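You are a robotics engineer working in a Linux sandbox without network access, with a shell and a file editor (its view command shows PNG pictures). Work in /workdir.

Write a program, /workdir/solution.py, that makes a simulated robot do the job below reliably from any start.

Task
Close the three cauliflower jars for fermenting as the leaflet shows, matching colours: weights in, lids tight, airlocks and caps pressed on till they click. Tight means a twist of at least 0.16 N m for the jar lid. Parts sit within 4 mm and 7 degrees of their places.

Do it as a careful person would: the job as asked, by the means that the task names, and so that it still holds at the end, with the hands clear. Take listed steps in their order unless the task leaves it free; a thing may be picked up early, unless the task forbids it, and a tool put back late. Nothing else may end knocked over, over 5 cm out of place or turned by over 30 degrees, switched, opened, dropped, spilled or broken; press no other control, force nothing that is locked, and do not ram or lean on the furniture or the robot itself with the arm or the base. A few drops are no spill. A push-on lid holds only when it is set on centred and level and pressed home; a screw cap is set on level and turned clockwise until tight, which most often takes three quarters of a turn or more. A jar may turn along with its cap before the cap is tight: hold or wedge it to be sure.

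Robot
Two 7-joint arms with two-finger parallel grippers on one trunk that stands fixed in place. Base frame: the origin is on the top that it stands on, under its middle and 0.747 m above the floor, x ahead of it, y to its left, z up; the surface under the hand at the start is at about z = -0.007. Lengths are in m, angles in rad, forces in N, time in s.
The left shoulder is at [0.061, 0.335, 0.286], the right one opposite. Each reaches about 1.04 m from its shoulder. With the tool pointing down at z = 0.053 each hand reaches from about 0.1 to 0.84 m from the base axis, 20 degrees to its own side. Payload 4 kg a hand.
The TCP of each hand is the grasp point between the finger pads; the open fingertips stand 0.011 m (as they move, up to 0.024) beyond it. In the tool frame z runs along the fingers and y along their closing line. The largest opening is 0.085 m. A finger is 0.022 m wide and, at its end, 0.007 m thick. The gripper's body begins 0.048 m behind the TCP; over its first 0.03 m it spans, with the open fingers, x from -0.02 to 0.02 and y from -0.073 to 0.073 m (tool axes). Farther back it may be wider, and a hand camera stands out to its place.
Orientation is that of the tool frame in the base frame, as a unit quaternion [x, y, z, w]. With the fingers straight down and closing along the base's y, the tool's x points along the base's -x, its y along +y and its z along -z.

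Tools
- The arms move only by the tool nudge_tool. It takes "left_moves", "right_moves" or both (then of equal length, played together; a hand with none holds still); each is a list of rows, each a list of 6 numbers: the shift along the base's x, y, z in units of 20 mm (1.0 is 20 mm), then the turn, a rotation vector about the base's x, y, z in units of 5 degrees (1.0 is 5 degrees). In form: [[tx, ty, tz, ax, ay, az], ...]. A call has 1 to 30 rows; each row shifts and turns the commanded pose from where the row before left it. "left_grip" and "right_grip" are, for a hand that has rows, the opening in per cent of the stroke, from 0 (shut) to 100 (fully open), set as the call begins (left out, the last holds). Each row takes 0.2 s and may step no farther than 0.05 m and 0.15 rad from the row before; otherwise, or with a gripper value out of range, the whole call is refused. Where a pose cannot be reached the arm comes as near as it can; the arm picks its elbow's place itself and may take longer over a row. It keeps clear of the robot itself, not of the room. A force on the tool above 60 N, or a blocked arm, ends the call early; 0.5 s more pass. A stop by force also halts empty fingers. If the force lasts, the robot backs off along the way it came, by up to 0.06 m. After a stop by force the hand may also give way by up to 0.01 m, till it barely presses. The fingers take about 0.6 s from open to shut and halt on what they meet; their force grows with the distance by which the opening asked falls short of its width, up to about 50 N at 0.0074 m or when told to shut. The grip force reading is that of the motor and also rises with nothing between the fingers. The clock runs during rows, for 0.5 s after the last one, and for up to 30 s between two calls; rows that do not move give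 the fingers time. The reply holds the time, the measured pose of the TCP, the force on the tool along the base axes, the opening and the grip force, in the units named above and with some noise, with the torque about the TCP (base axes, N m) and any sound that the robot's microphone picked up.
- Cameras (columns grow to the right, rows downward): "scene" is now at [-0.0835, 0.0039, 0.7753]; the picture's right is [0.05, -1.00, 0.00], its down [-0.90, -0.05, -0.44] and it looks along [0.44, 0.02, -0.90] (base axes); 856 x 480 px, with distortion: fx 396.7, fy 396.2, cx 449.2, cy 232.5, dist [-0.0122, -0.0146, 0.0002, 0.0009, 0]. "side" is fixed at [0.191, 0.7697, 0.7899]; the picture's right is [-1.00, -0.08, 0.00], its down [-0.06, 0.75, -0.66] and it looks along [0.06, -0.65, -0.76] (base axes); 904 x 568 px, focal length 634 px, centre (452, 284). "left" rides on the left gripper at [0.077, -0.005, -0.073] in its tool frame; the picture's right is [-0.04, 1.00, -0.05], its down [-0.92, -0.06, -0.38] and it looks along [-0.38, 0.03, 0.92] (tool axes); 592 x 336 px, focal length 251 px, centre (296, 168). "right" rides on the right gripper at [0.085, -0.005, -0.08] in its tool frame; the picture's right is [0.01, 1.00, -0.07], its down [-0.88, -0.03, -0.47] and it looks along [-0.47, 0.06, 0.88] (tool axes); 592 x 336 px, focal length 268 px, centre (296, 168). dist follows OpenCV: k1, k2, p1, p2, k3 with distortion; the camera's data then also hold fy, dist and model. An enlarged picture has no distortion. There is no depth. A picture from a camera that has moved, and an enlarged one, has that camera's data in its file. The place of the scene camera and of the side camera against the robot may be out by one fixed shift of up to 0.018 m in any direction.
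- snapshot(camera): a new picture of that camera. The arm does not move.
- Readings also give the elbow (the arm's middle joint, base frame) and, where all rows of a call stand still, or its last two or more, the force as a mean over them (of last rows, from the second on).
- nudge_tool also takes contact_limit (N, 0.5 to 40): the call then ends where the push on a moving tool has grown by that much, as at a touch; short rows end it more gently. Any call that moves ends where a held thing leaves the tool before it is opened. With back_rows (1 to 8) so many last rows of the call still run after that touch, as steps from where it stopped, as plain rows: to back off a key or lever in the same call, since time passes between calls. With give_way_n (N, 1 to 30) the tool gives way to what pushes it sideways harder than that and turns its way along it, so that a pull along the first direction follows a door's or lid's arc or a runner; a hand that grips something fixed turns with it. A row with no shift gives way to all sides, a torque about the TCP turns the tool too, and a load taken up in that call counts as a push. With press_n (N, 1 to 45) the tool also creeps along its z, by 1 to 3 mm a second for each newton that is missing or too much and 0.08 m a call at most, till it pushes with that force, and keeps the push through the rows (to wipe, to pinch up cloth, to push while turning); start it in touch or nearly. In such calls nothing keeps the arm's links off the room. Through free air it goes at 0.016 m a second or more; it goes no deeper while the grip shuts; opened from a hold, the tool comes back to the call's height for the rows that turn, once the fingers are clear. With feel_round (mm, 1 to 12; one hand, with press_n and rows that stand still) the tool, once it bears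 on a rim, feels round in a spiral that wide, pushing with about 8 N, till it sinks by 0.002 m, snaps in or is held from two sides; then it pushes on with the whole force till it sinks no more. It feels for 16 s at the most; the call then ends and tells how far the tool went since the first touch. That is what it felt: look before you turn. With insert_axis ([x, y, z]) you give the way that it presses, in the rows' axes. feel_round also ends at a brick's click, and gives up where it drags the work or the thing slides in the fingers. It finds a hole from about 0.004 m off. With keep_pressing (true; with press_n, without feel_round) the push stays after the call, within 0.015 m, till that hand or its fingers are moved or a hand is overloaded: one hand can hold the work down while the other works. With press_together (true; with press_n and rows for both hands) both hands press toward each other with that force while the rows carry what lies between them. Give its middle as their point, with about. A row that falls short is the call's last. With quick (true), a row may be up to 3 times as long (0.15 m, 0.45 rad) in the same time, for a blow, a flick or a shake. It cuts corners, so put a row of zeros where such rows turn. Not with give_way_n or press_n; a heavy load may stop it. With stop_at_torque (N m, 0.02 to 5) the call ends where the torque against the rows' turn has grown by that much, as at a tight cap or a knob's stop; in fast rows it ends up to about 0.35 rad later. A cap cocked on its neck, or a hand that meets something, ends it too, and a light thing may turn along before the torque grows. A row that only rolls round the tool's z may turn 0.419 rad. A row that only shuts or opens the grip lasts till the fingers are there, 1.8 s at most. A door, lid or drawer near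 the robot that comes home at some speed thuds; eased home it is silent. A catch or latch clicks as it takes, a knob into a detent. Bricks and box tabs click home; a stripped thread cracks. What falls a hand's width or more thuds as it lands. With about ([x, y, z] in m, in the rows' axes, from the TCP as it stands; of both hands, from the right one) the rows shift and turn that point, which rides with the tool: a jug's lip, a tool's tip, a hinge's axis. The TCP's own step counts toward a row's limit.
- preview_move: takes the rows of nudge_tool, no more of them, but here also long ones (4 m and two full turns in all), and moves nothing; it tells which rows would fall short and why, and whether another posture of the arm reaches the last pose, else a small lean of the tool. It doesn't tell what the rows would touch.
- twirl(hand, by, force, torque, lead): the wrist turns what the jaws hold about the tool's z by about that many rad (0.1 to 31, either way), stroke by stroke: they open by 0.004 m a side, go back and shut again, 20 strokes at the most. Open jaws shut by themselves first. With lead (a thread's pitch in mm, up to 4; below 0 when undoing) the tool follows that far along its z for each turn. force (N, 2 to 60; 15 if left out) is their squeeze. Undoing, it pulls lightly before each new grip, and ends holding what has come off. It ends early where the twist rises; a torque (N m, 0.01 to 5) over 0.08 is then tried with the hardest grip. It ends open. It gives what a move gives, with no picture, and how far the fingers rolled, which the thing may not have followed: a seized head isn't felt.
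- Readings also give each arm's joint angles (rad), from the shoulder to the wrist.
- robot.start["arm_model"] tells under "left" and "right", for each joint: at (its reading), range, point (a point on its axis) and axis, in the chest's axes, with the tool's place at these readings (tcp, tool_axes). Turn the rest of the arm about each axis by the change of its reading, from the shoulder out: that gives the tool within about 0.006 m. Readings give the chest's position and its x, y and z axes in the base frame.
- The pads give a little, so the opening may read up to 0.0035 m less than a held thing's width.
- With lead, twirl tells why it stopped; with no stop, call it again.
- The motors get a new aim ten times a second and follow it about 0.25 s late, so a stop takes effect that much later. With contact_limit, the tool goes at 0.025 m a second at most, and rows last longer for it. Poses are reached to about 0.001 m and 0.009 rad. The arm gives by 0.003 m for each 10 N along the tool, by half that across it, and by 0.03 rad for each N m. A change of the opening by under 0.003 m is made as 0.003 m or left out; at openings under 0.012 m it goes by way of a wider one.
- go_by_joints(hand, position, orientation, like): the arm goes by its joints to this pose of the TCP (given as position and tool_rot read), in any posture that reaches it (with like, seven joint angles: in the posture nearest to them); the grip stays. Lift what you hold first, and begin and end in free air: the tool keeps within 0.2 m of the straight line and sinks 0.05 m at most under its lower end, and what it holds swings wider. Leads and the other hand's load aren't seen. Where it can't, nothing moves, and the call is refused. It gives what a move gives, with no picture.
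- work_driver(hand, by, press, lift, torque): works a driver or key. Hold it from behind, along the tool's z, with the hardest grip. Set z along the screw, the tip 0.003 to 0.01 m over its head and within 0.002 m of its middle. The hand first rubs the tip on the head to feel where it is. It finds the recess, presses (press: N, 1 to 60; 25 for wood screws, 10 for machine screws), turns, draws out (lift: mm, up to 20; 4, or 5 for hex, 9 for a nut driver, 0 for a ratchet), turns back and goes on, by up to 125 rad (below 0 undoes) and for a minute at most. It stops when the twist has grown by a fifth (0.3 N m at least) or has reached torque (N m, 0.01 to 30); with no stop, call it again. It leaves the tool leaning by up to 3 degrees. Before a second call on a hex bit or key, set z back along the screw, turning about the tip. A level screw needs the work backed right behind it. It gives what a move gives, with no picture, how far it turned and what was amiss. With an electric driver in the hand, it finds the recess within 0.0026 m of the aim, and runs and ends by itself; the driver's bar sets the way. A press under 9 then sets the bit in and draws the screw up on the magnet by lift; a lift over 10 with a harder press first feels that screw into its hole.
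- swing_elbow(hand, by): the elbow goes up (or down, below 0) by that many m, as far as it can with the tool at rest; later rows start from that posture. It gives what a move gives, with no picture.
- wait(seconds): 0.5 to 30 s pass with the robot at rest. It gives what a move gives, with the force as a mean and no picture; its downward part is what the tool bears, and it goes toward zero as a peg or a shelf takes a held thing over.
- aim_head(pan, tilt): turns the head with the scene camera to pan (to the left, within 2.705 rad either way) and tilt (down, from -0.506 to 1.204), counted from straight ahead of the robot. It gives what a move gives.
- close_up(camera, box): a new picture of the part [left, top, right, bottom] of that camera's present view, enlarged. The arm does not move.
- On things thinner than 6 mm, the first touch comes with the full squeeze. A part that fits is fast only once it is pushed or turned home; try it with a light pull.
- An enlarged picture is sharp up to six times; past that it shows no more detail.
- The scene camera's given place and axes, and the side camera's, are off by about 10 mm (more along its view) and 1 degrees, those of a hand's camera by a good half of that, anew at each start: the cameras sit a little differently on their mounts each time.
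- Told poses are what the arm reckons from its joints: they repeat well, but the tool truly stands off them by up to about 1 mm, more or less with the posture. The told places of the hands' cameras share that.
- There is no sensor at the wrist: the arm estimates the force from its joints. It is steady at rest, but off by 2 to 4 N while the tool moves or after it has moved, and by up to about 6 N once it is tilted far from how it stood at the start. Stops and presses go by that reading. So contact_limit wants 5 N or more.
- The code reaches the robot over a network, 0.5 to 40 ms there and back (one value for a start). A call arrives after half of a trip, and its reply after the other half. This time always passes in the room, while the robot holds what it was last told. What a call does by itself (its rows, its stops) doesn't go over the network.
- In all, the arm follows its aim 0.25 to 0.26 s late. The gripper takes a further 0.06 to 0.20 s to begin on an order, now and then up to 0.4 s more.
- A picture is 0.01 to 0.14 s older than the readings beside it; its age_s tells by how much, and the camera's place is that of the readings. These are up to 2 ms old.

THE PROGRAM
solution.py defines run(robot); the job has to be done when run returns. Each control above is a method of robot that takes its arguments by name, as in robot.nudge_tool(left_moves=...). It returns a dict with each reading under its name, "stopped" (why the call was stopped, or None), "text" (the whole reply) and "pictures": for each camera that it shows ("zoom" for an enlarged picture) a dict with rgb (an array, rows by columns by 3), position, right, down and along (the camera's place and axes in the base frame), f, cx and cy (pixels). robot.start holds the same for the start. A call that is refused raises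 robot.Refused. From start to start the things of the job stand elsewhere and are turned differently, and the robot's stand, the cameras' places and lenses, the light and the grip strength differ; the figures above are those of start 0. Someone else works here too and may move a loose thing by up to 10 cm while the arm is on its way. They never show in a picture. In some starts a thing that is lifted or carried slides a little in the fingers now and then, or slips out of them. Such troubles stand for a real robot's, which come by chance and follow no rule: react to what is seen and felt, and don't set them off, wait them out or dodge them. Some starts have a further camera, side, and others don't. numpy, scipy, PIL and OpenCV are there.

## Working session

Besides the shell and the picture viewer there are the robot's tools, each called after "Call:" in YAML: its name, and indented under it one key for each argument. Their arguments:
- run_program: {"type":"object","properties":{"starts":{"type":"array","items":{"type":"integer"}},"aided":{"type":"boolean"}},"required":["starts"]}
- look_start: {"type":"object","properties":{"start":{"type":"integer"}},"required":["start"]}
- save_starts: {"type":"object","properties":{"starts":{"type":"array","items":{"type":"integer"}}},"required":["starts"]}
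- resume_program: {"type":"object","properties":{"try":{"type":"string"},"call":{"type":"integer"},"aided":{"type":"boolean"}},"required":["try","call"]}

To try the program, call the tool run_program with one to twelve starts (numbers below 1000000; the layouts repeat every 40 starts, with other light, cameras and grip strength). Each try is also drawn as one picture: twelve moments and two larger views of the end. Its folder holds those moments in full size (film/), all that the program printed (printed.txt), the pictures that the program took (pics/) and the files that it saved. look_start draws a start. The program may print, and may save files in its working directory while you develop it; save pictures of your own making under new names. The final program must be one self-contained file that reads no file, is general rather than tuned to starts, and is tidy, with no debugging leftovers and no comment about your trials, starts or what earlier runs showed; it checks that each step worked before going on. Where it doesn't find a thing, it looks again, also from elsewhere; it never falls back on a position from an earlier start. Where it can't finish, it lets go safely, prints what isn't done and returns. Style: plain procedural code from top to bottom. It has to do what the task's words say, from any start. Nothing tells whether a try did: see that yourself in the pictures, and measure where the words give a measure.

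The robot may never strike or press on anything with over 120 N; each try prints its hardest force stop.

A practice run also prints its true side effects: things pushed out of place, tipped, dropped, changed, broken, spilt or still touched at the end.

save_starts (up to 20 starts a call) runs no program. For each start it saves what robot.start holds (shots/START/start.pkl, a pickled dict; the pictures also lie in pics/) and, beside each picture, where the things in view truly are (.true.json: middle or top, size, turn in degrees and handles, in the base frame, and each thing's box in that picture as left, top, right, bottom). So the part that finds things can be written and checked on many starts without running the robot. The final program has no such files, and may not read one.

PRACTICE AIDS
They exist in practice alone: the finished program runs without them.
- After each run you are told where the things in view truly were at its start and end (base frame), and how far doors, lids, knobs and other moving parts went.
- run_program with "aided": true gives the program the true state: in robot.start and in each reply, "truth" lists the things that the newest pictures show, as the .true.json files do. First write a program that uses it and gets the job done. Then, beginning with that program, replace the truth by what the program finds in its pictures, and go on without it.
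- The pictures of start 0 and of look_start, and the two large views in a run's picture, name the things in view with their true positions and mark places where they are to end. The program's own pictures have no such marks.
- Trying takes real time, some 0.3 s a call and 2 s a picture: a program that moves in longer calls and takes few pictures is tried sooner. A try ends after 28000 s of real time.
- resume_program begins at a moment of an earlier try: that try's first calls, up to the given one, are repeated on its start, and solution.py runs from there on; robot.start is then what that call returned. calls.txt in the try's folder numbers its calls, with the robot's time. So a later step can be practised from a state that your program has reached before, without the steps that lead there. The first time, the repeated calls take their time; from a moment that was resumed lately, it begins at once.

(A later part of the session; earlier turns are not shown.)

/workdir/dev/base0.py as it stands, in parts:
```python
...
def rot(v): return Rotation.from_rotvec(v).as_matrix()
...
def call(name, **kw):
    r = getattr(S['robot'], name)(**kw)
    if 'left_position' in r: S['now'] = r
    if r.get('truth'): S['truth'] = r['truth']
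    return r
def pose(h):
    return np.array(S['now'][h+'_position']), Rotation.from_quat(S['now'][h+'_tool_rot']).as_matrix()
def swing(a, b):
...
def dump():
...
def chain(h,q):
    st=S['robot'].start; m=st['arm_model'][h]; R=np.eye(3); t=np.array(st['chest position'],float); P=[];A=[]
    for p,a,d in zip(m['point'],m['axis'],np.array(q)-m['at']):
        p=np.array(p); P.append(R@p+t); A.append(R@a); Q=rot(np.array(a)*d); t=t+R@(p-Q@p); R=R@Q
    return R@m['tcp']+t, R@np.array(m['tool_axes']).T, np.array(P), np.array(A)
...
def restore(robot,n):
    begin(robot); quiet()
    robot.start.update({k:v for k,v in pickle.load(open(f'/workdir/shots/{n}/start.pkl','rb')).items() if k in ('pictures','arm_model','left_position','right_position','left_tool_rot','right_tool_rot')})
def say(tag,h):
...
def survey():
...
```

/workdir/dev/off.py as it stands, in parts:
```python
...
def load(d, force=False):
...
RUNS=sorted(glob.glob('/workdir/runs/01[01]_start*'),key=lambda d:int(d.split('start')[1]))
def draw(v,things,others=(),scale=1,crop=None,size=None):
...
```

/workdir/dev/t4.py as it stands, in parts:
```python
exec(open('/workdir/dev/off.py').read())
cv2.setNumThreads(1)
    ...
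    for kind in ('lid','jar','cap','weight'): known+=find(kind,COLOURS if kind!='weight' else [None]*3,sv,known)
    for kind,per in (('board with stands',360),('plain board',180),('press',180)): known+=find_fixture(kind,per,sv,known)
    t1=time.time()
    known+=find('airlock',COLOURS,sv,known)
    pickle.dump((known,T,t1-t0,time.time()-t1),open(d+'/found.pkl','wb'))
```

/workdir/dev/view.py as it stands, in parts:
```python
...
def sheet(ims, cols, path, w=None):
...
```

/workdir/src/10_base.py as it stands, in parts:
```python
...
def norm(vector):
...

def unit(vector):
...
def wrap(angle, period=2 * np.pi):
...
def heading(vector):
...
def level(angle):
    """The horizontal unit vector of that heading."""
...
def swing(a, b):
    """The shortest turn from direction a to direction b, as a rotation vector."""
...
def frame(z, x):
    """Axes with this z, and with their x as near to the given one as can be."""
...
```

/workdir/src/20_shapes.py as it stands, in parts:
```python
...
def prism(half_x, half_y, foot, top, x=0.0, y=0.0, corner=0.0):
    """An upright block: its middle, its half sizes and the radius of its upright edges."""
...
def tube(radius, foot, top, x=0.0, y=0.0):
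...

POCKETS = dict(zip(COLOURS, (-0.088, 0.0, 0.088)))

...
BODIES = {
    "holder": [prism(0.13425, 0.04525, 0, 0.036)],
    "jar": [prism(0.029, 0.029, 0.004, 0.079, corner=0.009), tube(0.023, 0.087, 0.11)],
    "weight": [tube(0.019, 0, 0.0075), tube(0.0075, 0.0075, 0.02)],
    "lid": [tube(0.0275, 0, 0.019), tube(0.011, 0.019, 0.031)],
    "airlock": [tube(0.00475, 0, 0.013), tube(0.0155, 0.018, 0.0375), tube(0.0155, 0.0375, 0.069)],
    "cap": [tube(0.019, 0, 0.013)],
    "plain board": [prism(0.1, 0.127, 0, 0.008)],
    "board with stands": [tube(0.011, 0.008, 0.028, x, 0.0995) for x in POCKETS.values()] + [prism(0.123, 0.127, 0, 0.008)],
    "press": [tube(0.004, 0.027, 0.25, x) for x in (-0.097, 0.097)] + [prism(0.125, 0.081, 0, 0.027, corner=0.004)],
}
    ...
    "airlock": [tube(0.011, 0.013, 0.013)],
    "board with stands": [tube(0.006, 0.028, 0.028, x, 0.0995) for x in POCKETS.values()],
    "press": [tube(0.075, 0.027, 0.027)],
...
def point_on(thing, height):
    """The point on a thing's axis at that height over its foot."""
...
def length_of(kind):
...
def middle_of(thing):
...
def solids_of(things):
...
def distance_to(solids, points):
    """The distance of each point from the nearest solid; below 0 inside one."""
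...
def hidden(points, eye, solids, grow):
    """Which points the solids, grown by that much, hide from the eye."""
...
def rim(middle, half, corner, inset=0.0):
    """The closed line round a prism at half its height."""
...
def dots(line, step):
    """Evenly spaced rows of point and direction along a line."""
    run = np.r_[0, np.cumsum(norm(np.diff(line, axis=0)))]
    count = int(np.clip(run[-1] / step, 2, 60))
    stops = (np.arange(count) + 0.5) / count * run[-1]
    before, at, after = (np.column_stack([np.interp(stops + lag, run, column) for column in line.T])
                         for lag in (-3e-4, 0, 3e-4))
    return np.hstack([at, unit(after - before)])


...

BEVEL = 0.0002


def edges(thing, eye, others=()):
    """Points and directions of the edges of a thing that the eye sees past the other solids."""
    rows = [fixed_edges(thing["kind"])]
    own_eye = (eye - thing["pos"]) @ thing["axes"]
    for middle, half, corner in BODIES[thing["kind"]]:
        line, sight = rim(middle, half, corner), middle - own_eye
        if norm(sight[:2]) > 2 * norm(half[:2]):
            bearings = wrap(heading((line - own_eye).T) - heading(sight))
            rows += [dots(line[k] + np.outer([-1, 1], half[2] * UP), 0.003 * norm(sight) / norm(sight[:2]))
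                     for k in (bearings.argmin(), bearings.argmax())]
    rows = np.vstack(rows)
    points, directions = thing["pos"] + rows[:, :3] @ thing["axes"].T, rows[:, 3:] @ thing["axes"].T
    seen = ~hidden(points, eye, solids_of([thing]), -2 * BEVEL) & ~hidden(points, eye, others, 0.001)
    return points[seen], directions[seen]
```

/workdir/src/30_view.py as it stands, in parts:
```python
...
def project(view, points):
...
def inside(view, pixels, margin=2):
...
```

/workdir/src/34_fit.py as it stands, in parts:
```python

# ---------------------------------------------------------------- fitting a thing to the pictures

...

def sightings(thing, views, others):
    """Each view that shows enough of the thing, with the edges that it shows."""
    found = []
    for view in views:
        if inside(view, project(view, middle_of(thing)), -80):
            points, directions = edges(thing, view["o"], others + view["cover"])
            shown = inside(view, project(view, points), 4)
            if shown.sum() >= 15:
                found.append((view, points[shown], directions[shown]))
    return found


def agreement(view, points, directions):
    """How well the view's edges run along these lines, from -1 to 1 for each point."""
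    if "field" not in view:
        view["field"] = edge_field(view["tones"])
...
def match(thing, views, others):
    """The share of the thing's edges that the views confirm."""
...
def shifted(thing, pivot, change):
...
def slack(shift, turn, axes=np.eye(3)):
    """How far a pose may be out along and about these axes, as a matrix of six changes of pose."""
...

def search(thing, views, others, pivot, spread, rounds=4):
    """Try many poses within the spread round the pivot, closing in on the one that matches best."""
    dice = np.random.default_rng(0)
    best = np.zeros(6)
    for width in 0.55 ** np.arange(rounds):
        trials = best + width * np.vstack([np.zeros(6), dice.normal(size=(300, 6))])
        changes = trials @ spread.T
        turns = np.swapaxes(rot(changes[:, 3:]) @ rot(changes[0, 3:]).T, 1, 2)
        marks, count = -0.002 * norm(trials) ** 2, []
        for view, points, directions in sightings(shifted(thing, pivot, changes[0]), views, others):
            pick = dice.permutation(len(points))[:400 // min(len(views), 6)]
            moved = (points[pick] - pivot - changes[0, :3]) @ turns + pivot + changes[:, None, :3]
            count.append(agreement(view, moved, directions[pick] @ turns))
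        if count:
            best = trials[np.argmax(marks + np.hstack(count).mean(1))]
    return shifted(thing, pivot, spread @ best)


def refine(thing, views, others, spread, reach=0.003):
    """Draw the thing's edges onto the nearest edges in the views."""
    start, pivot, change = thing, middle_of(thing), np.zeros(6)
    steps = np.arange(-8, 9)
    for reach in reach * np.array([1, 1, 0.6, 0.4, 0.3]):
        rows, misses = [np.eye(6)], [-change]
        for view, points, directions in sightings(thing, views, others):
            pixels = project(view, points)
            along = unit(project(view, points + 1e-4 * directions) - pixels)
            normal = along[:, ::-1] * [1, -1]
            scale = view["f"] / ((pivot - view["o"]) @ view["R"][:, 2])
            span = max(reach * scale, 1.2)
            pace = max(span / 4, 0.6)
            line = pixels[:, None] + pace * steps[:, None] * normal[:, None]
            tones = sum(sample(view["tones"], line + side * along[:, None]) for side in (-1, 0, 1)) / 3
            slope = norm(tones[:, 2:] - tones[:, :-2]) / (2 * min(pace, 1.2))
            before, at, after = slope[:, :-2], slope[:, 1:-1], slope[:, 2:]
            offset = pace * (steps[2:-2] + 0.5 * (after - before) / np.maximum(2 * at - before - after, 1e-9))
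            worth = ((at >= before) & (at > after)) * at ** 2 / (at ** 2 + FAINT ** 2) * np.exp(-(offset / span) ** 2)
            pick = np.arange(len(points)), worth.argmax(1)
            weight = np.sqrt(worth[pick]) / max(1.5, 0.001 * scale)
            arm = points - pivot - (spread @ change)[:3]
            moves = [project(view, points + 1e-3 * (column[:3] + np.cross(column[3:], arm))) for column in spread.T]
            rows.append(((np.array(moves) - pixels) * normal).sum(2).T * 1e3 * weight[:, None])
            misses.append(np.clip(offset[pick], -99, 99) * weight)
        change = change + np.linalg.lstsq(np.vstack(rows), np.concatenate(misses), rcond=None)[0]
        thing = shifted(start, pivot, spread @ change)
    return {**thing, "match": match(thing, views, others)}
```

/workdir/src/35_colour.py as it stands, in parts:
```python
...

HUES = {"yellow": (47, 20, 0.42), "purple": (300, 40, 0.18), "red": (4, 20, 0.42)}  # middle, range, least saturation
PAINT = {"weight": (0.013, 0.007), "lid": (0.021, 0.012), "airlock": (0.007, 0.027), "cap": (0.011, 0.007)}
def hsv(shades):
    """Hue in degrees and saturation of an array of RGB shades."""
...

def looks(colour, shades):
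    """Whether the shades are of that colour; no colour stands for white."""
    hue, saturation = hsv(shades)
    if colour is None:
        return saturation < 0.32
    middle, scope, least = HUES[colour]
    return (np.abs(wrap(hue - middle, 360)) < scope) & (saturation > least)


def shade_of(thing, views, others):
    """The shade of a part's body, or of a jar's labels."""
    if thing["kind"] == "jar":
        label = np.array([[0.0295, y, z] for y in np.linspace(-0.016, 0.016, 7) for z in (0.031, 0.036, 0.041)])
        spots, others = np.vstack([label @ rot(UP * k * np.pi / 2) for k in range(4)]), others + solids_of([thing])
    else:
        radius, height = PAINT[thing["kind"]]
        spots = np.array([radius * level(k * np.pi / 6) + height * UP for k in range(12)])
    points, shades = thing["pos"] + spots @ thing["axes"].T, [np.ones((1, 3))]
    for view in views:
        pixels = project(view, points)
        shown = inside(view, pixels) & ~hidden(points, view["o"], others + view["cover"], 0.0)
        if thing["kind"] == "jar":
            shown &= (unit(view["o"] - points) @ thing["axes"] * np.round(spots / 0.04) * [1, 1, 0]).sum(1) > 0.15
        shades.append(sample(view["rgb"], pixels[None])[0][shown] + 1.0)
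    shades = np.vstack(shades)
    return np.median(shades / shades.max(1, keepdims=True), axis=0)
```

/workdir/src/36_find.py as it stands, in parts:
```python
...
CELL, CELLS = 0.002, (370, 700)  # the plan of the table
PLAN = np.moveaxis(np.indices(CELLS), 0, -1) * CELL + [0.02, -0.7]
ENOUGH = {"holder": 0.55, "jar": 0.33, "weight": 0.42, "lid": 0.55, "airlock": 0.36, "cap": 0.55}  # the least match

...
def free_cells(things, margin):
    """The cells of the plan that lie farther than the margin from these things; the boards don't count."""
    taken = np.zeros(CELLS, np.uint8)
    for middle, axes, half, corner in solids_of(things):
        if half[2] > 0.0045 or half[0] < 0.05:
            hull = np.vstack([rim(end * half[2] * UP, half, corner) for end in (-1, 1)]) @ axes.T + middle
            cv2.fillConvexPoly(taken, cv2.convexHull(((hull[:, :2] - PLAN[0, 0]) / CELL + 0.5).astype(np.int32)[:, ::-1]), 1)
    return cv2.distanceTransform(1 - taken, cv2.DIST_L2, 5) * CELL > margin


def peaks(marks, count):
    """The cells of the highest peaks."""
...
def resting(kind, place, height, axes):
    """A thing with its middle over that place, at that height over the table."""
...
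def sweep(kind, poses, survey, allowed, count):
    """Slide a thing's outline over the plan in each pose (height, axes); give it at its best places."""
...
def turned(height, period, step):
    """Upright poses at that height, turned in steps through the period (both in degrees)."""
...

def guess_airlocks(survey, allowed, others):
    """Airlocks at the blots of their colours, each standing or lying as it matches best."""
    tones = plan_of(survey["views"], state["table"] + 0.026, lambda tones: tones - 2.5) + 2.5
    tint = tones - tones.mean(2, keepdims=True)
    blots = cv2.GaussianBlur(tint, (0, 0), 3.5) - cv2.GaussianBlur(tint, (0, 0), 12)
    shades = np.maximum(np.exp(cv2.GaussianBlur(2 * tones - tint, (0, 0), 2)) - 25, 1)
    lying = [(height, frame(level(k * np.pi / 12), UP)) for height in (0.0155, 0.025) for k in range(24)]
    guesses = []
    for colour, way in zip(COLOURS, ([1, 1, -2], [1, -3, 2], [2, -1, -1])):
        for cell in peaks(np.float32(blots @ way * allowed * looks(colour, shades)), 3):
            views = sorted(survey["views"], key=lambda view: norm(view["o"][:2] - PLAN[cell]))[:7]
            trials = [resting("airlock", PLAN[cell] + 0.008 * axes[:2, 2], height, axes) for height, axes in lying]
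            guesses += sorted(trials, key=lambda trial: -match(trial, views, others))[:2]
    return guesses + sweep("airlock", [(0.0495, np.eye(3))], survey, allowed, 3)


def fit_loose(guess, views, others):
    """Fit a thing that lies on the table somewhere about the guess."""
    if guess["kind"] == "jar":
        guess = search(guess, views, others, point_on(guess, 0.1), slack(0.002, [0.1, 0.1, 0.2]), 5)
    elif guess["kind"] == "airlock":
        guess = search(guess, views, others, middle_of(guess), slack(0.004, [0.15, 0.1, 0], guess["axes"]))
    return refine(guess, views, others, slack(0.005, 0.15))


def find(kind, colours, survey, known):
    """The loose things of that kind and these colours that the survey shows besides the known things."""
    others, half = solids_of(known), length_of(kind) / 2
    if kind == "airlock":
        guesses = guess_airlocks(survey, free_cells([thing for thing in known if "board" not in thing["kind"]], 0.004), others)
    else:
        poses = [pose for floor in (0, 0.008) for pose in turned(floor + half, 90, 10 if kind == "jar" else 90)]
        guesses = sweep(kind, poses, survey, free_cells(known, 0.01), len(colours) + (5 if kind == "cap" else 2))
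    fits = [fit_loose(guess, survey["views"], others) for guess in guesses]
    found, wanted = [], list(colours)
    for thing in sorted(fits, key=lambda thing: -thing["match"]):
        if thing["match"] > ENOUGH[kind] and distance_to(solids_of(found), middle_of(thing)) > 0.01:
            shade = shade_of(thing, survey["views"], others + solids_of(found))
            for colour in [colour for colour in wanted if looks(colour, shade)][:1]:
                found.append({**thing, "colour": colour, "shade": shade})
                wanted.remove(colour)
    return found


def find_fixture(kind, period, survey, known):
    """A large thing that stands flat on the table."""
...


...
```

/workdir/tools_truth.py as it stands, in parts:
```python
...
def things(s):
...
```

View /workdir/tmp/a.png

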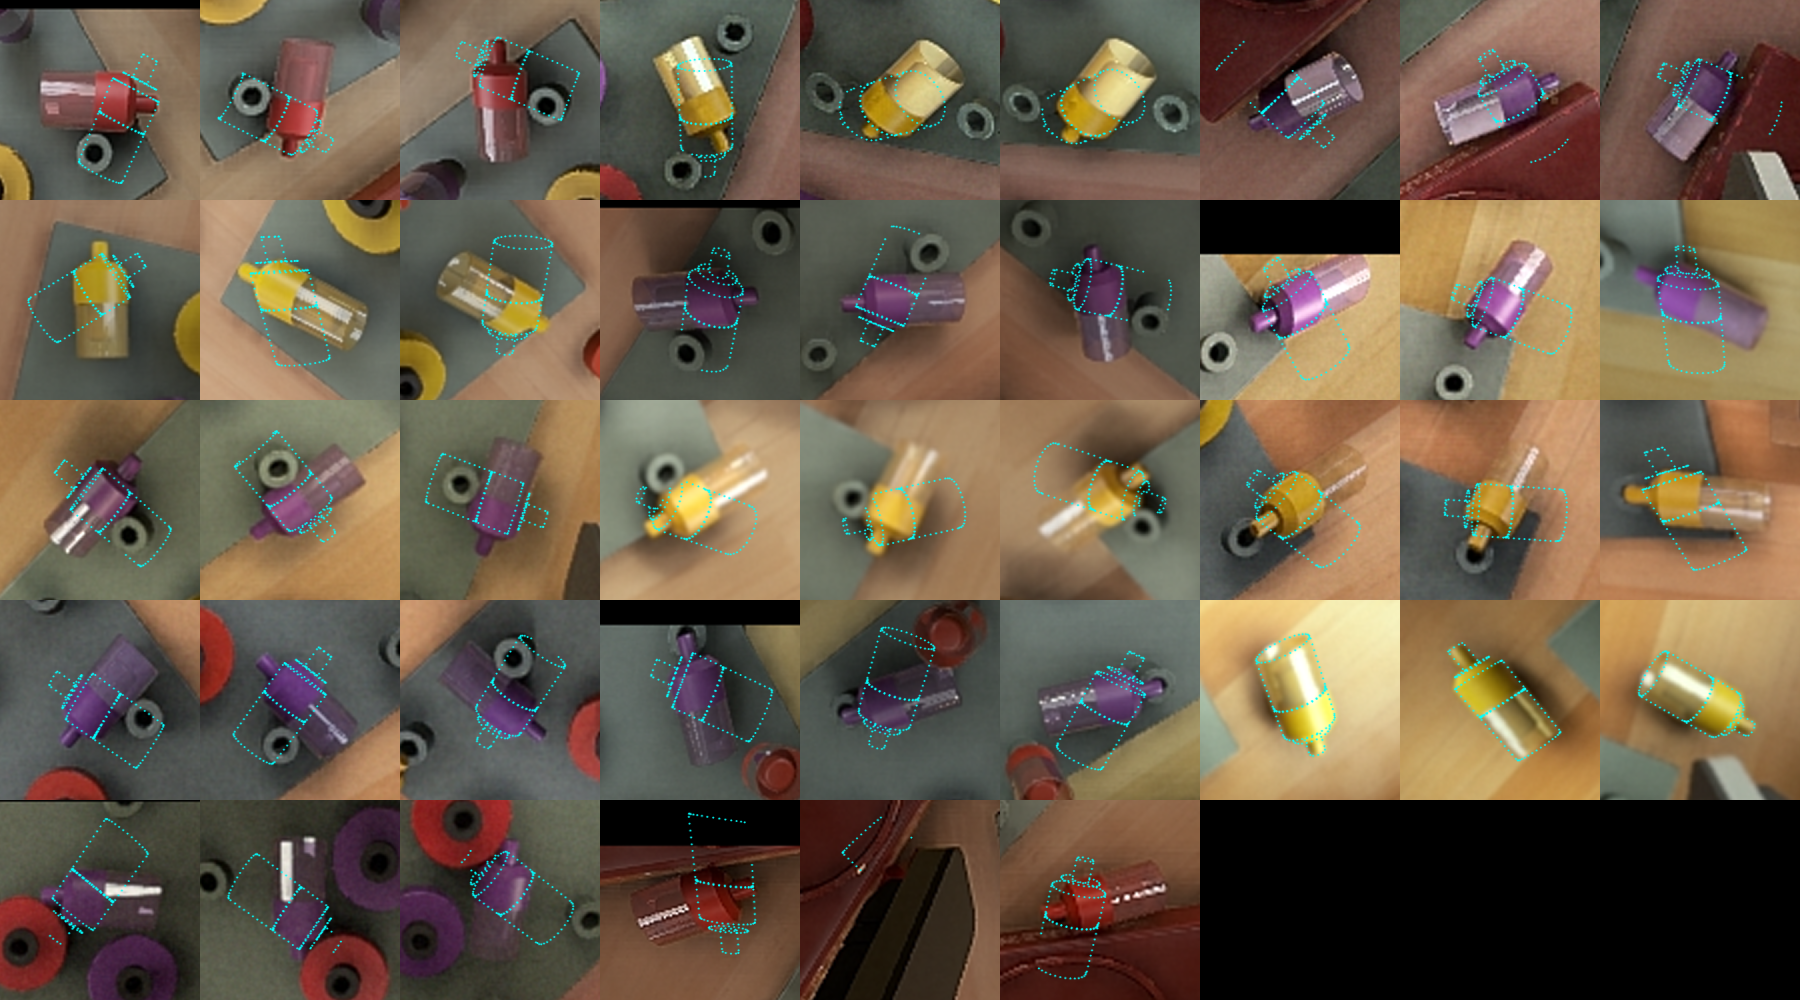

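```bash
cd /workdir; python3 - <<'EOF'
s=open('src/34_fit.py').read()
a=s.index('def search('); b=s.index('def refine(')
s=s[:a]+'''def search(thing, views, others, pivot, spread, rounds=4):
    """Try many poses within the spread round the pivot, closing in on the one that matches best."""
    dice, best, top = np.random.default_rng(0), np.zeros(6), 0.0
    for width in 0.55 ** np.arange(rounds):
        trials = best + width * np.vstack([np.zeros(6), dice.normal(size=(250, 6))])
        changes = trials @ spread.T
        turns = np.swapaxes(rot(changes[:, 3:]) @ rot(changes[0, 3:]).T, 1, 2)
        seen, marks = sightings(shifted(thing, pivot, changes[0]), views, others), [np.zeros((len(trials), 1))]
        for view, points, directions in seen:
            pick = dice.permutation(len(points))[:300 // len(seen)]
            moved = (points[pick] - pivot - changes[0, :3]) @ turns + pivot + changes[:, None, :3]
            marks.append(agreement(view, moved, directions[pick] @ turns))
        marks = np.hstack(marks).mean(1) - 0.002 * norm(trials) ** 2
        best, top = trials[marks.argmax()], marks.max()
    return {**shifted(thing, pivot, spread @ best), "match": top}


'''+s[b:]
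s=s.replace('''def sightings(thing, views, others):''','''def nearest_views(views, point, count):
    """The nearest views that have the point in sight."""
    showing = [view for view in views if inside(view, project(view, point), 10)
               and not hidden(point[None], view["o"], view["cover"], 0.003)[0]]
    return sorted(showing, key=lambda view: norm(view["o"] - point))[:count]


def sightings(thing, views, others):''')
open('src/34_fit.py','w').write(s)
s=open('src/36_find.py').read()
s=s.replace('''    lying = [(height, frame(level(k * np.pi / 12), UP)) for height in (0.0155, 0.025) for k in range(24)]
''','''    lying = [frame(level(k * np.pi / 8), UP) for k in range(16)]
''').replace('''            views = sorted(survey["views"], key=lambda view: norm(view["o"][:2] - PLAN[cell]))[:7]
            trials = [resting("airlock", PLAN[cell] + 0.008 * axes[:2, 2], height, axes) for height, axes in lying]
            guesses += sorted(trials, key=lambda trial: -match(trial, views, others))[:2]
''','''            views = nearest_views(survey["views"], np.r_[PLAN[cell], 0.02], 4)
            trials = [resting("airlock", PLAN[cell] + 0.008 * axes[:2, 2], 0.022, axes) for axes in lying]
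            trials = [search(trial, views, others, middle_of(trial), slack(0.004, [0.12, 0.08, 0], trial["axes"]), 2)
                      for trial in trials]
            guesses += sorted(trials, key=lambda trial: -trial["match"])[:2]
            if guesses[-2]["match"] > ENOUGH["airlock"]:
                break
''').replace('''    """Fit a thing that lies on the table somewhere about the guess."""
''','''    """Fit a thing that lies on the table somewhere about the guess."""
    views = nearest_views(views, middle_of(guess), 8)
''').replace('''    elif guess["kind"] == "airlock":
        guess = search(guess, views, others, middle_of(guess), slack(0.004, [0.15, 0.1, 0], guess["axes"]))
''','''    else:
        guess = search(guess, views, others, middle_of(guess), slack(0.003, [0.12, 0.12, 0], guess["axes"]))
''').replace('"airlock": 0.36','"airlock": 0.33')
a=s.index('    found, wanted = [], list(colours)'); b=s.index('def find_fixture')
s=s[:a]+'''    found = []
    for thing in sorted(fits, key=lambda thing: -thing["match"]):
        if thing["match"] > ENOUGH[kind] and distance_to(solids_of(found), middle_of(thing)) > 0.01:
            found.append(thing)
    shades = [shade_of(thing, survey["views"], solids_of(known + [other for other in found if other is not thing]))
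              for thing in found]
    costs = np.array([[min(unlike(colour, shade, kind), 2) - thing["match"] for colour in colours]
                      for thing, shade in zip(found, shades)]).reshape(len(found), len(colours))
    return [{**found[i], "colour": colours[k], "shade": shades[i]} for i, k in zip(*linear_sum_assignment(costs))
            if unlike(colours[k], shades[i], kind) < 1]


'''+s[b:]
s=s.replace('allowed * looks(colour, shades)','allowed * (unlike(colour, shades, "airlock") < 1)')
open('src/36_find.py','w').write(s)
s=open('src/35_colour.py').read()
a=s.index('def looks('); b=s.index('def shade_of')
s=s[:a]+'''def unlike(colour, shades, kind):
    """How far the shades are from that colour (none stands for white); from 1 on they are of another."""
    hue, saturation = hsv(shades)
    if colour is None:
        return (saturation / 0.33) ** 4
    middle, scope, least = HUES[colour]
    pale = least / (saturation + 0.01) * (0.6 if kind == "jar" else 1)
    return np.maximum(np.abs(wrap(hue - middle, 360)) / scope, pale) ** 4


'''+s[b:]
s=s.replace('{"yellow": (47, 20, 0.42), "purple": (300, 40, 0.18), "red": (4, 20, 0.42)}','{"yellow": (47, 23, 0.36), "purple": (300, 48, 0.14), "red": (5, 23, 0.36)}')
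open('src/35_colour.py','w').write(s)
EOF
export OMP_NUM_THREADS=1 OPENBLAS_NUM_THREADS=1; time (python3 dev/t4.py 0 & python3 dev/t4.py 1; wait); python3 dev/t5.py
cat > dev/t9.py <<'EOF'
exec(open('/workdir/dev/off.py').read())
ims=[]
for d in RUNS:
    V,cloud,T=load(d); known=pickle.load(open(d+'/found.pkl','rb'))[0]
    b=[k for k in known if k['kind']=='board with stands'][0]; c=b['pos']+b['axes'][:,1]*0.12
    if b['match']<0.5 or len(ims)<2:
        v=nearest_views(V,c,1)[0]; im=draw(v,[k for k in known if k['kind'] not in ENOUGH],scale=1.5); cv2.putText(im,d[-7:]+' %.2f'%b['match'],(5,20),0,0.6,(255,255,255)); ims.append(im)
sheet(ims[:6],2,'/workdir/tmp/a.png')
EOF
python3 dev/t9.py
```

```text
MISS /workdir/runs/010_start0 beet cauliflower jar [0.334, 0.256, 0.056] 0 0.089
MISS /workdir/runs/011_start1 beet cauliflower jar [0.369, 0.287, 0.058] 0 0.096
MISS /workdir/runs/010_start5 airlock cap [0.291, -0.176, 0.011] 0 0.005
MISS /workdir/runs/011_start8 beet cauliflower jar [0.328, 0.39, 0.055] 0 0.096
MISS /workdir/runs/010_start9 beet cauliflower jar [0.395, 0.154, 0.057] 0 0.093
MISS /workdir/runs/010_start10 pickle weight [0.201, 0.459, 0.006] 19 0.108
MISS /workdir/runs/011_start11 beet cauliflower jar [0.435, 0.276, 0.058] 0 0.084
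MISS /workdir/runs/011_start17 beet cauliflower jar [0.438, 0.253, 0.055] 0 0.111
MISS /workdir/runs/011_start18 beet cauliflower jar [0.378, 0.221, 0.061] 0 0.125
MISS /workdir/runs/011_start18 airlock cap [0.225, -0.275, 0.013] 0 0.006
MISS /workdir/runs/010_start19 beet cauliflower jar [0.413, 0.154, 0.059] 0 0.167
time 10.767691135406494 3.3819637298583984
holder 20 match [0.8  0.81 0.81 0.81 0.84 0.88]
   err [ 0.2   0.11 -0.75] [0.53 0.59 0.5 ] [1.13 1.06 1.67] tilt err [0. 0. 0. 0.]
jar 52 match [0.4  0.47 0.48 0.48 0.6  0.72]
   err [-0.29  0.02  0.43] [0.89 0.94 0.73] [2.77 3.23 2.42] tilt err [0.62 2.06 3.91 5.45]
    yellow 20 hue/sat [32.21  0.56] [48.24  0.78]
    purple 12 hue/sat [-78.09   0.15] [-19.4    0.27]
    red 20 hue/sat [2.3  0.41] [22.07  0.69]
  yaw [1.37 1.56 1.78 1.82 1.82 1.86 1.86 2.1  3.01 4.17 4.41 8.76]
weight 59 match [0.58 0.62 0.62 0.64 0.74 0.83]
   err [0.35 0.16 0.16] [0.74 0.82 0.63] [2.33 2.73 1.69] tilt err [2.57 4.8  4.93 5.49]
lid 60 match [0.8  0.83 0.84 0.85 0.9  0.94]
   err [ 0.01  0.01 -1.2 ] [0.6  0.54 1.07] [1.5  1.24 3.86] tilt err [1.58 3.4  4.79 5.19]
airlock 60 match [0.37 0.38 0.38 0.39 0.51 0.72]
   err [ 0.07  0.09 -0.49] [0.68 0.6  0.78] [1.92 1.51 2.35] tilt err [1.15 2.25 2.7  3.31]
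    yellow 20 hue/sat [37.78  0.64] [51.56  0.91]
    purple 20 hue/sat [-77.19   0.21] [-28.65   0.54]
    red 20 hue/sat [0.42 0.54] [11.84  0.87]
cap 58 match [0.74 0.74 0.78 0.84 0.9  0.96]
   err [ 0.11  0.18 -1.06] [0.68 0.82 0.84] [1.86 2.7  3.51] tilt err [ 3.2  11.12 17.85 21.07]
plain board 19 match [0.54 0.72 0.76 0.77 0.86 0.95]
board with stands 20 match [0.26 0.33 0.37 0.37 0.53 0.6 ]
press 20 match [0.53 0.54 0.55 0.55 0.6  0.68]
real	2m33.055s
user	4m58.333s
sys	0m0.399s
```

View /workdir/tmp/a.png

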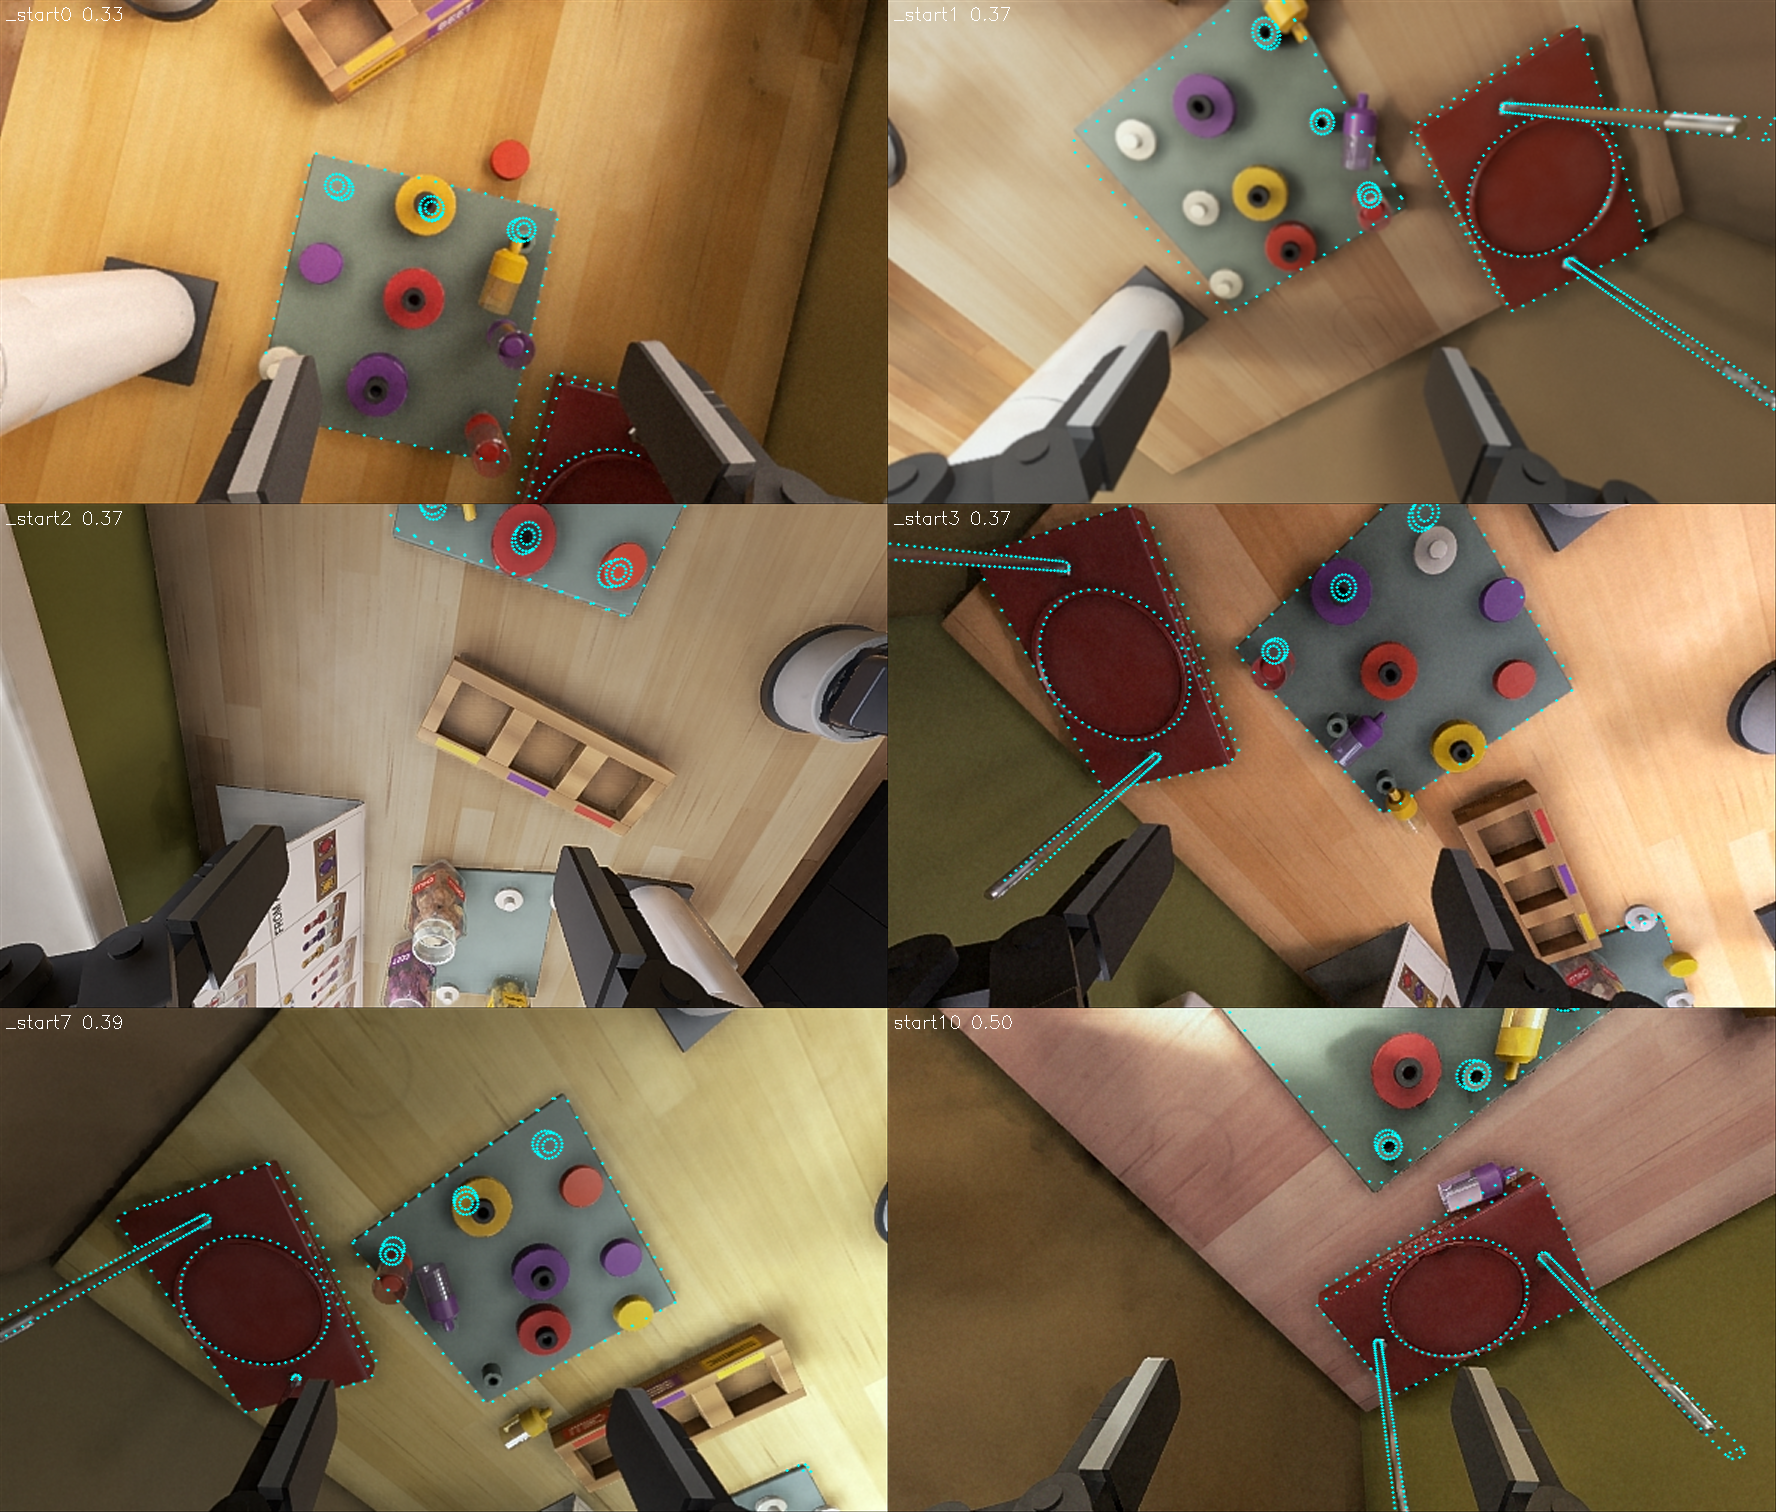

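```bash
cd /workdir; python3 - <<'EOF'
import pickle
s=pickle.load(open('shots/0/start.pkl','rb'))
for h in ('left','right'): print(s['arm_model'][h]['range'], s['arm_model'][h]['point'][:2])
import numpy as np
from scipy.spatial.transform import Rotation
C=[];P=[]
for n in range(20):
    s=pickle.load(open(f'shots/{n}/start.pkl','rb'))
    for h in ('left','right'):
        R=Rotation.from_quat(s[h+'_tool_rot']).as_matrix(); p=s['pictures'][h]
        C.append([*(R.T@(np.array(p['position'])-s[h+'_position'])),*(R.T@p['along']),p['f']]); P.append(s[h+'_position']+s['arm_model'][h]['point'][0])
np.set_printoptions(precision=3,suppress=True)
print(np.min(C,0),np.max(C,0)); print(np.min(P[::2],0),np.max(P[::2],0),np.min(P[1::2],0),np.max(P[1::2],0))
s=open('src/20_shapes.py').read()
s=s.replace('''    "plain board": [prism(0.1, 0.127, 0, 0.008)],
    "board with stands": [tube(0.011, 0.008, 0.028, x, 0.0995) for x in POCKETS.values()] + [prism(0.123, 0.127, 0, 0.008)],
''','''    "small board": [prism(0.1, 0.127, 0, BOARD)],
    "large board": [prism(0.123, 0.127, 0, BOARD)],
    "stands": [tube(0.011, BOARD, 0.028, x, 0.0995) for x in POCKETS.values()],
''').replace('"board with stands": [tube(0.006','"stands": [tube(0.006').replace('POCKETS = dict(','BOARD, BEVEL = 0.008, 0.0002\nPOCKETS = dict(').replace('BEVEL = 0.0002\n\n\ndef edges','def edges').replace('run[-1] / step, 2, 60','run[-1] / step, 2, 80')
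open('src/20_shapes.py','w').write(s)

s=open('src/36_find.py').read()
s=s.replace('''; the boards don't count."""''','."""').replace('''        if half[2] > 0.0045 or half[0] < 0.05:
            hull = np.vstack([rim(end * half[2] * UP, half, corner) for end in (-1, 1)]) @ axes.T + middle
            cv2.fillConvexPoly(taken, cv2.convexHull(((hull[:, :2] - PLAN[0, 0]) / CELL + 0.5).astype(np.int32)[:, ::-1]), 1)
''','''        ends = np.vstack([rim(end * half[2] * UP, half, corner) for end in (-1, 1)]) @ axes.T + middle
        cells = np.round((ends[:, :2] - PLAN[0, 0]) / CELL).astype(np.int32)
        cv2.fillConvexPoly(taken, cv2.convexHull(cells[:, ::-1]), 1)
''')
s=s.replace('''    for colour, way in zip(COLOURS, ([1, 1, -2], [1, -3, 2], [2, -1, -1])):
        for cell in peaks(np.float32(blots @ way * allowed * (unlike(colour, shades, "airlock") < 1)), 3):''','''    for colour in colours:
        for cell in peaks(np.float32(blots @ TINTS[colour] * allowed * (unlike(colour, shades) < 1)), 3):''').replace('def guess_airlocks(survey','def guess_airlocks(colours, survey')
s=s[:s.index('def fit_loose')]+'''def settled(thing):
    """The thing as it would stand at its place: on the table, on a board or aslant on a board's edge."""
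    middle, radius = middle_of(thing), BODIES[thing["kind"]][0][1][0]
    probes = np.r_[middle[:2], state["table"] + BOARD / 2] + 0.001 * np.array([[0, 0, 0], [1, 0, 0], [0, 1, 0]])
    beyond, *slope = distance_to(solids_of(state["boards"]), probes)
    axes = rot(swing(thing["axes"][:, 2], UP)) @ thing["axes"]
    poses = [(BOARD, axes)] * int(beyond < 0.004) + [(0, axes)] * int(beyond > radius - 0.005)
    if 0 < beyond < 1.5 * radius:
        tilt = BOARD / (radius + min(beyond, 0.6 * radius))
        poses.append((radius * tilt, rot(tilt * unit(np.cross(UP, [*(slope - beyond), 0]))) @ axes))
    return [resting(thing["kind"], middle[:2], floor + length_of(thing["kind"]) / 2, axes) for floor, axes in poses]


def fit_loose(guess, views, others):
    """Fit a thing that lies somewhere about the guess; it stands as it should unless the views say otherwise."""
    views, kind = nearest_views(views, middle_of(guess), 8), guess["kind"]
    spread = slack(0.003, [0.1, 0.1, 0.2 * (kind == "jar")], guess["axes"])
    free = search(guess, views, others, point_on(guess, 0.7 * length_of(kind)), spread, 5)
    fits = [refine(free, views, others, slack(0.005, 0.15))]
    if kind != "airlock":
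        fits += [refine(thing, views, others, slack([0.005, 0.005, 0], [0.01, 0.01, 0.2] if thing["axes"][2, 2] < 0.999 else [0, 0, 0.2]))
                 for thing in settled(fits[0])]
    return max(fits, key=lambda thing: thing["match"] - 0.06 * (thing is fits[0]))


def find(kind, colours, survey, known):
    """The loose things of that kind and these colours that the survey shows besides the known things."""
    others, views = solids_of(known), survey["views"]
    if kind == "airlock":
        allowed = free_cells([thing for thing in known if thing["kind"] != "stands"], 0.004)
        guesses = guess_airlocks(colours, survey, allowed, others)
    else:
        poses = [pose for floor in (0, BOARD) for pose in turned(floor + length_of(kind) / 2, 90, 10 if kind == "jar" else 90)]
        guesses = sweep(kind, poses, survey, free_cells(known, 0.01), len(colours) + (4 if kind == "cap" else 2))
    found = []
    for thing in sorted((fit_loose(guess, views, others) for guess in guesses), key=lambda thing: -thing["match"]):
        if thing["match"] > ENOUGH[kind] and distance_to(solids_of(found), middle_of(thing)) > 0.01:
            found.append(thing)
    shades = [shade_of(thing, views, others + solids_of(found[:k] + found[k + 1:])) for k, thing in enumerate(found)]
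    # The labels on the glass are small and pale, so the jars are only compared with one another.
    misfit = np.reshape([-0.1 * np.log(shade) @ unit(TINTS[colour]) if kind == "jar" else min(unlike(colour, shade), 2)
                         for shade in shades for colour in colours], (len(found), len(colours)))
    pairs = linear_sum_assignment((misfit.T - [thing["match"] for thing in found]).T)
    return [{**found[i], "colour": colours[k], "shade": shades[i]} for i, k in zip(*pairs) if misfit[i, k] < 1]


def best_fit(guesses, survey, known, rise=0.0):
    """The best of these guesses at a thing that stands flat, if it is good enough."""
    fits = [refine(guess, survey["views"], solids_of(known), slack([0.01, 0.01, rise], [0, 0, 0.1]), 0.005) for guess in guesses]
    return [thing for thing in sorted(fits, key=lambda thing: -thing["match"])[:1] if thing["match"] > ENOUGH.get(thing["kind"], 0.4)]


def quarter_turns(things):
    return [{**thing, "axes": thing["axes"] @ rot(UP * k * np.pi / 2)} for thing in things for k in range(4)]


def find_holder(survey):
    poses = [pose for height in (0.01, 0.018, 0.026) for pose in turned(height, 180, 2)]
    return best_fit(quarter_turns(sweep("holder", poses, survey, True, 1))[::2], survey, [], 0.01)


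def find_slab(kind, survey, known):
    return best_fit(sweep(kind, turned(length_of(kind) / 2, 180, 2), survey, free_cells(known, 0.05), 2), survey, [])
'''
s=s.replace('"cap": 0.55}','"cap": 0.55, "stands": 0.0}')
open('src/36_find.py','w').write(s)
s=open('src/35_colour.py').read()
s=s.replace('def unlike(colour, shades, kind)','def unlike(colour, shades)').replace('''    pale = least / (saturation + 0.01) * (0.6 if kind == "jar" else 1)
''','').replace('/ scope, pale)','/ scope, least / (saturation + 0.01))').replace('PAINT =','TINTS = {"yellow": (1, 1, -2), "purple": (1, -3, 2), "red": (2, -1, -1)}\nPAINT =')
open('src/35_colour.py','w').write(s)
EOF
cat > dev/t4.py <<'EOF'
exec(open('/workdir/dev/off.py').read())
cv2.setNumThreads(1)
for d in RUNS[int(sys.argv[1])::2]:
    V,cloud,T=load(d); sv={'views':V}; state['table']=-0.005; t0=time.time()
    known=find_holder(sv); state['table']=known[0]['pos'][2]+0.0007
    B=state['boards']=find_slab('large board',sv,known); B+=find_slab('small board',sv,known+B)
    known+=find_slab('press',sv,known+B)
    for kind in ('lid','jar','cap','weight'): known+=find(kind,COLOURS if kind!='weight' else [None]*3,sv,known)
    known+=best_fit(quarter_turns([{**B[0],'kind':'stands'}]),sv,known)
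    t1=time.time()
    known+=find('airlock',COLOURS,sv,known)
    pickle.dump((known+B,T,t1-t0,time.time()-t1),open(d+'/found.pkl','wb'))
EOF
cat >> dev/t5.py <<'EOF'
for k in ('stands','small board','large board'): print(k,[(round(r[1]['pos'][1]*100),round(np.degrees(heading(r[1]['axes'][:,1])))) for r in R if r[1]['kind']==k])
EOF
export OMP_NUM_THREADS=1 OPENBLAS_NUM_THREADS=1; time (python3 dev/t4.py 0 & python3 dev/t4.py 1; wait); python3 dev/t5.py
```

```text
[[-3.05433, 3.05433], [-2.19911, 2.19911], [-3.05433, 3.05433], [0.03491, 2.53073], [-3.05433, 3.05433], [-2.04204, 2.04204], [-3.05433, 3.05433]] [[0.06, 0.33, -0.1283], [0.0612, 0.3352, 0.0]]
[[-3.05433, 3.05433], [-2.19911, 2.19911], [-3.05433, 3.05433], [0.03491, 2.53073], [-3.05433, 3.05433], [-2.04204, 2.04204], [-3.05433, 3.05433]] [[0.06, -0.33, -0.1283], [0.0637, -0.3339, 0.0]]
[  0.075  -0.006  -0.081  -0.498  -0.062   0.867 229.9  ] [  0.085   0.005  -0.069  -0.351   0.064   0.936 288.3  ]
[ 0.361  0.073  0.254  0.06   0.33  -0.128] [ 0.541  0.501  0.359  0.06   0.33  -0.128] [ 0.373 -0.332  0.244  0.06  -0.33  -0.128] [ 0.508  0.041  0.34   0.06  -0.33  -0.128]
MISS /workdir/runs/010_start10 pickle weight [0.201, 0.459, 0.006] 19 0.107
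time 13.887303113937378 3.5546793937683105
holder 20 match [0.81 0.81 0.81 0.81 0.85 0.88]
   err [ 0.22  0.12 -0.84] [0.53 0.6  0.5 ] [1.15 1.06 1.78] tilt err [0. 0. 0. 0.]
jar 60 match [0.38 0.45 0.46 0.47 0.59 0.71]
   err [-0.15 -0.07 -0.07] [0.72 0.77 0.64] [2.12 3.2  2.69] tilt err [0.   0.39 3.15 3.88]
    yellow 20 hue/sat [32.42  0.57] [48.71  0.79]
    purple 20 hue/sat [-77.48   0.14] [8.57 0.35]
    red 20 hue/sat [1.57 0.4 ] [21.06  0.69]
  yaw [0.75 0.76 0.86 0.87 1.01 1.02 1.51 1.61 2.   3.15 5.98 6.25]
weight 59 match [0.59 0.62 0.63 0.64 0.74 0.83]
   err [ 0.18  0.14 -0.08] [0.75 0.84 0.63] [2.29 2.83 1.84] tilt err [0.   0.74 3.01 5.13]
lid 60 match [0.8  0.81 0.84 0.85 0.89 0.94]
   err [ 0.03 -0.07 -0.09] [0.61 0.5  0.61] [1.59 1.19 1.32] tilt err [0.   0.   0.   0.36]
airlock 60 match [0.37 0.38 0.38 0.39 0.51 0.73]
   err [ 0.07  0.08 -0.49] [0.67 0.6  0.79] [1.81 1.48 2.36] tilt err [1.03 2.22 2.56 3.4 ]
    yellow 20 hue/sat [37.82  0.64] [51.68  0.91]
    purple 20 hue/sat [-77.13   0.21] [-29.62   0.54]
    red 20 hue/sat [0.27 0.53] [11.84  0.87]
cap 60 match [0.73 0.74 0.8  0.82 0.89 0.95]
   err [0.27 0.19 0.03] [0.65 0.77 0.48] [1.84 2.07 1.01] tilt err [0.   0.   0.96 2.18]
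small board 20 match [0.43 0.57 0.6  0.61 0.65 0.79]
large board 20 match [0.62 0.69 0.7  0.71 0.74 0.84]
real	2m58.448s
user	5m51.311s
sys	0m0.511s
Traceback (most recent call last):
  File "/workdir/dev/t5.py", line 18, in <module>
    print(kind,len(G),'match',np.sort([r[1]['match'] for r in G])[[0,1,2,3,len(G)//2,-1]])
                              ~~~~~~~~~~~~~~~~~~~~~~~~~~~~~~~~~~~^^^^^^^^^^^^^^^^^^^^^^^^
IndexError: index 0 is out of bounds for axis 0 with size 0
```

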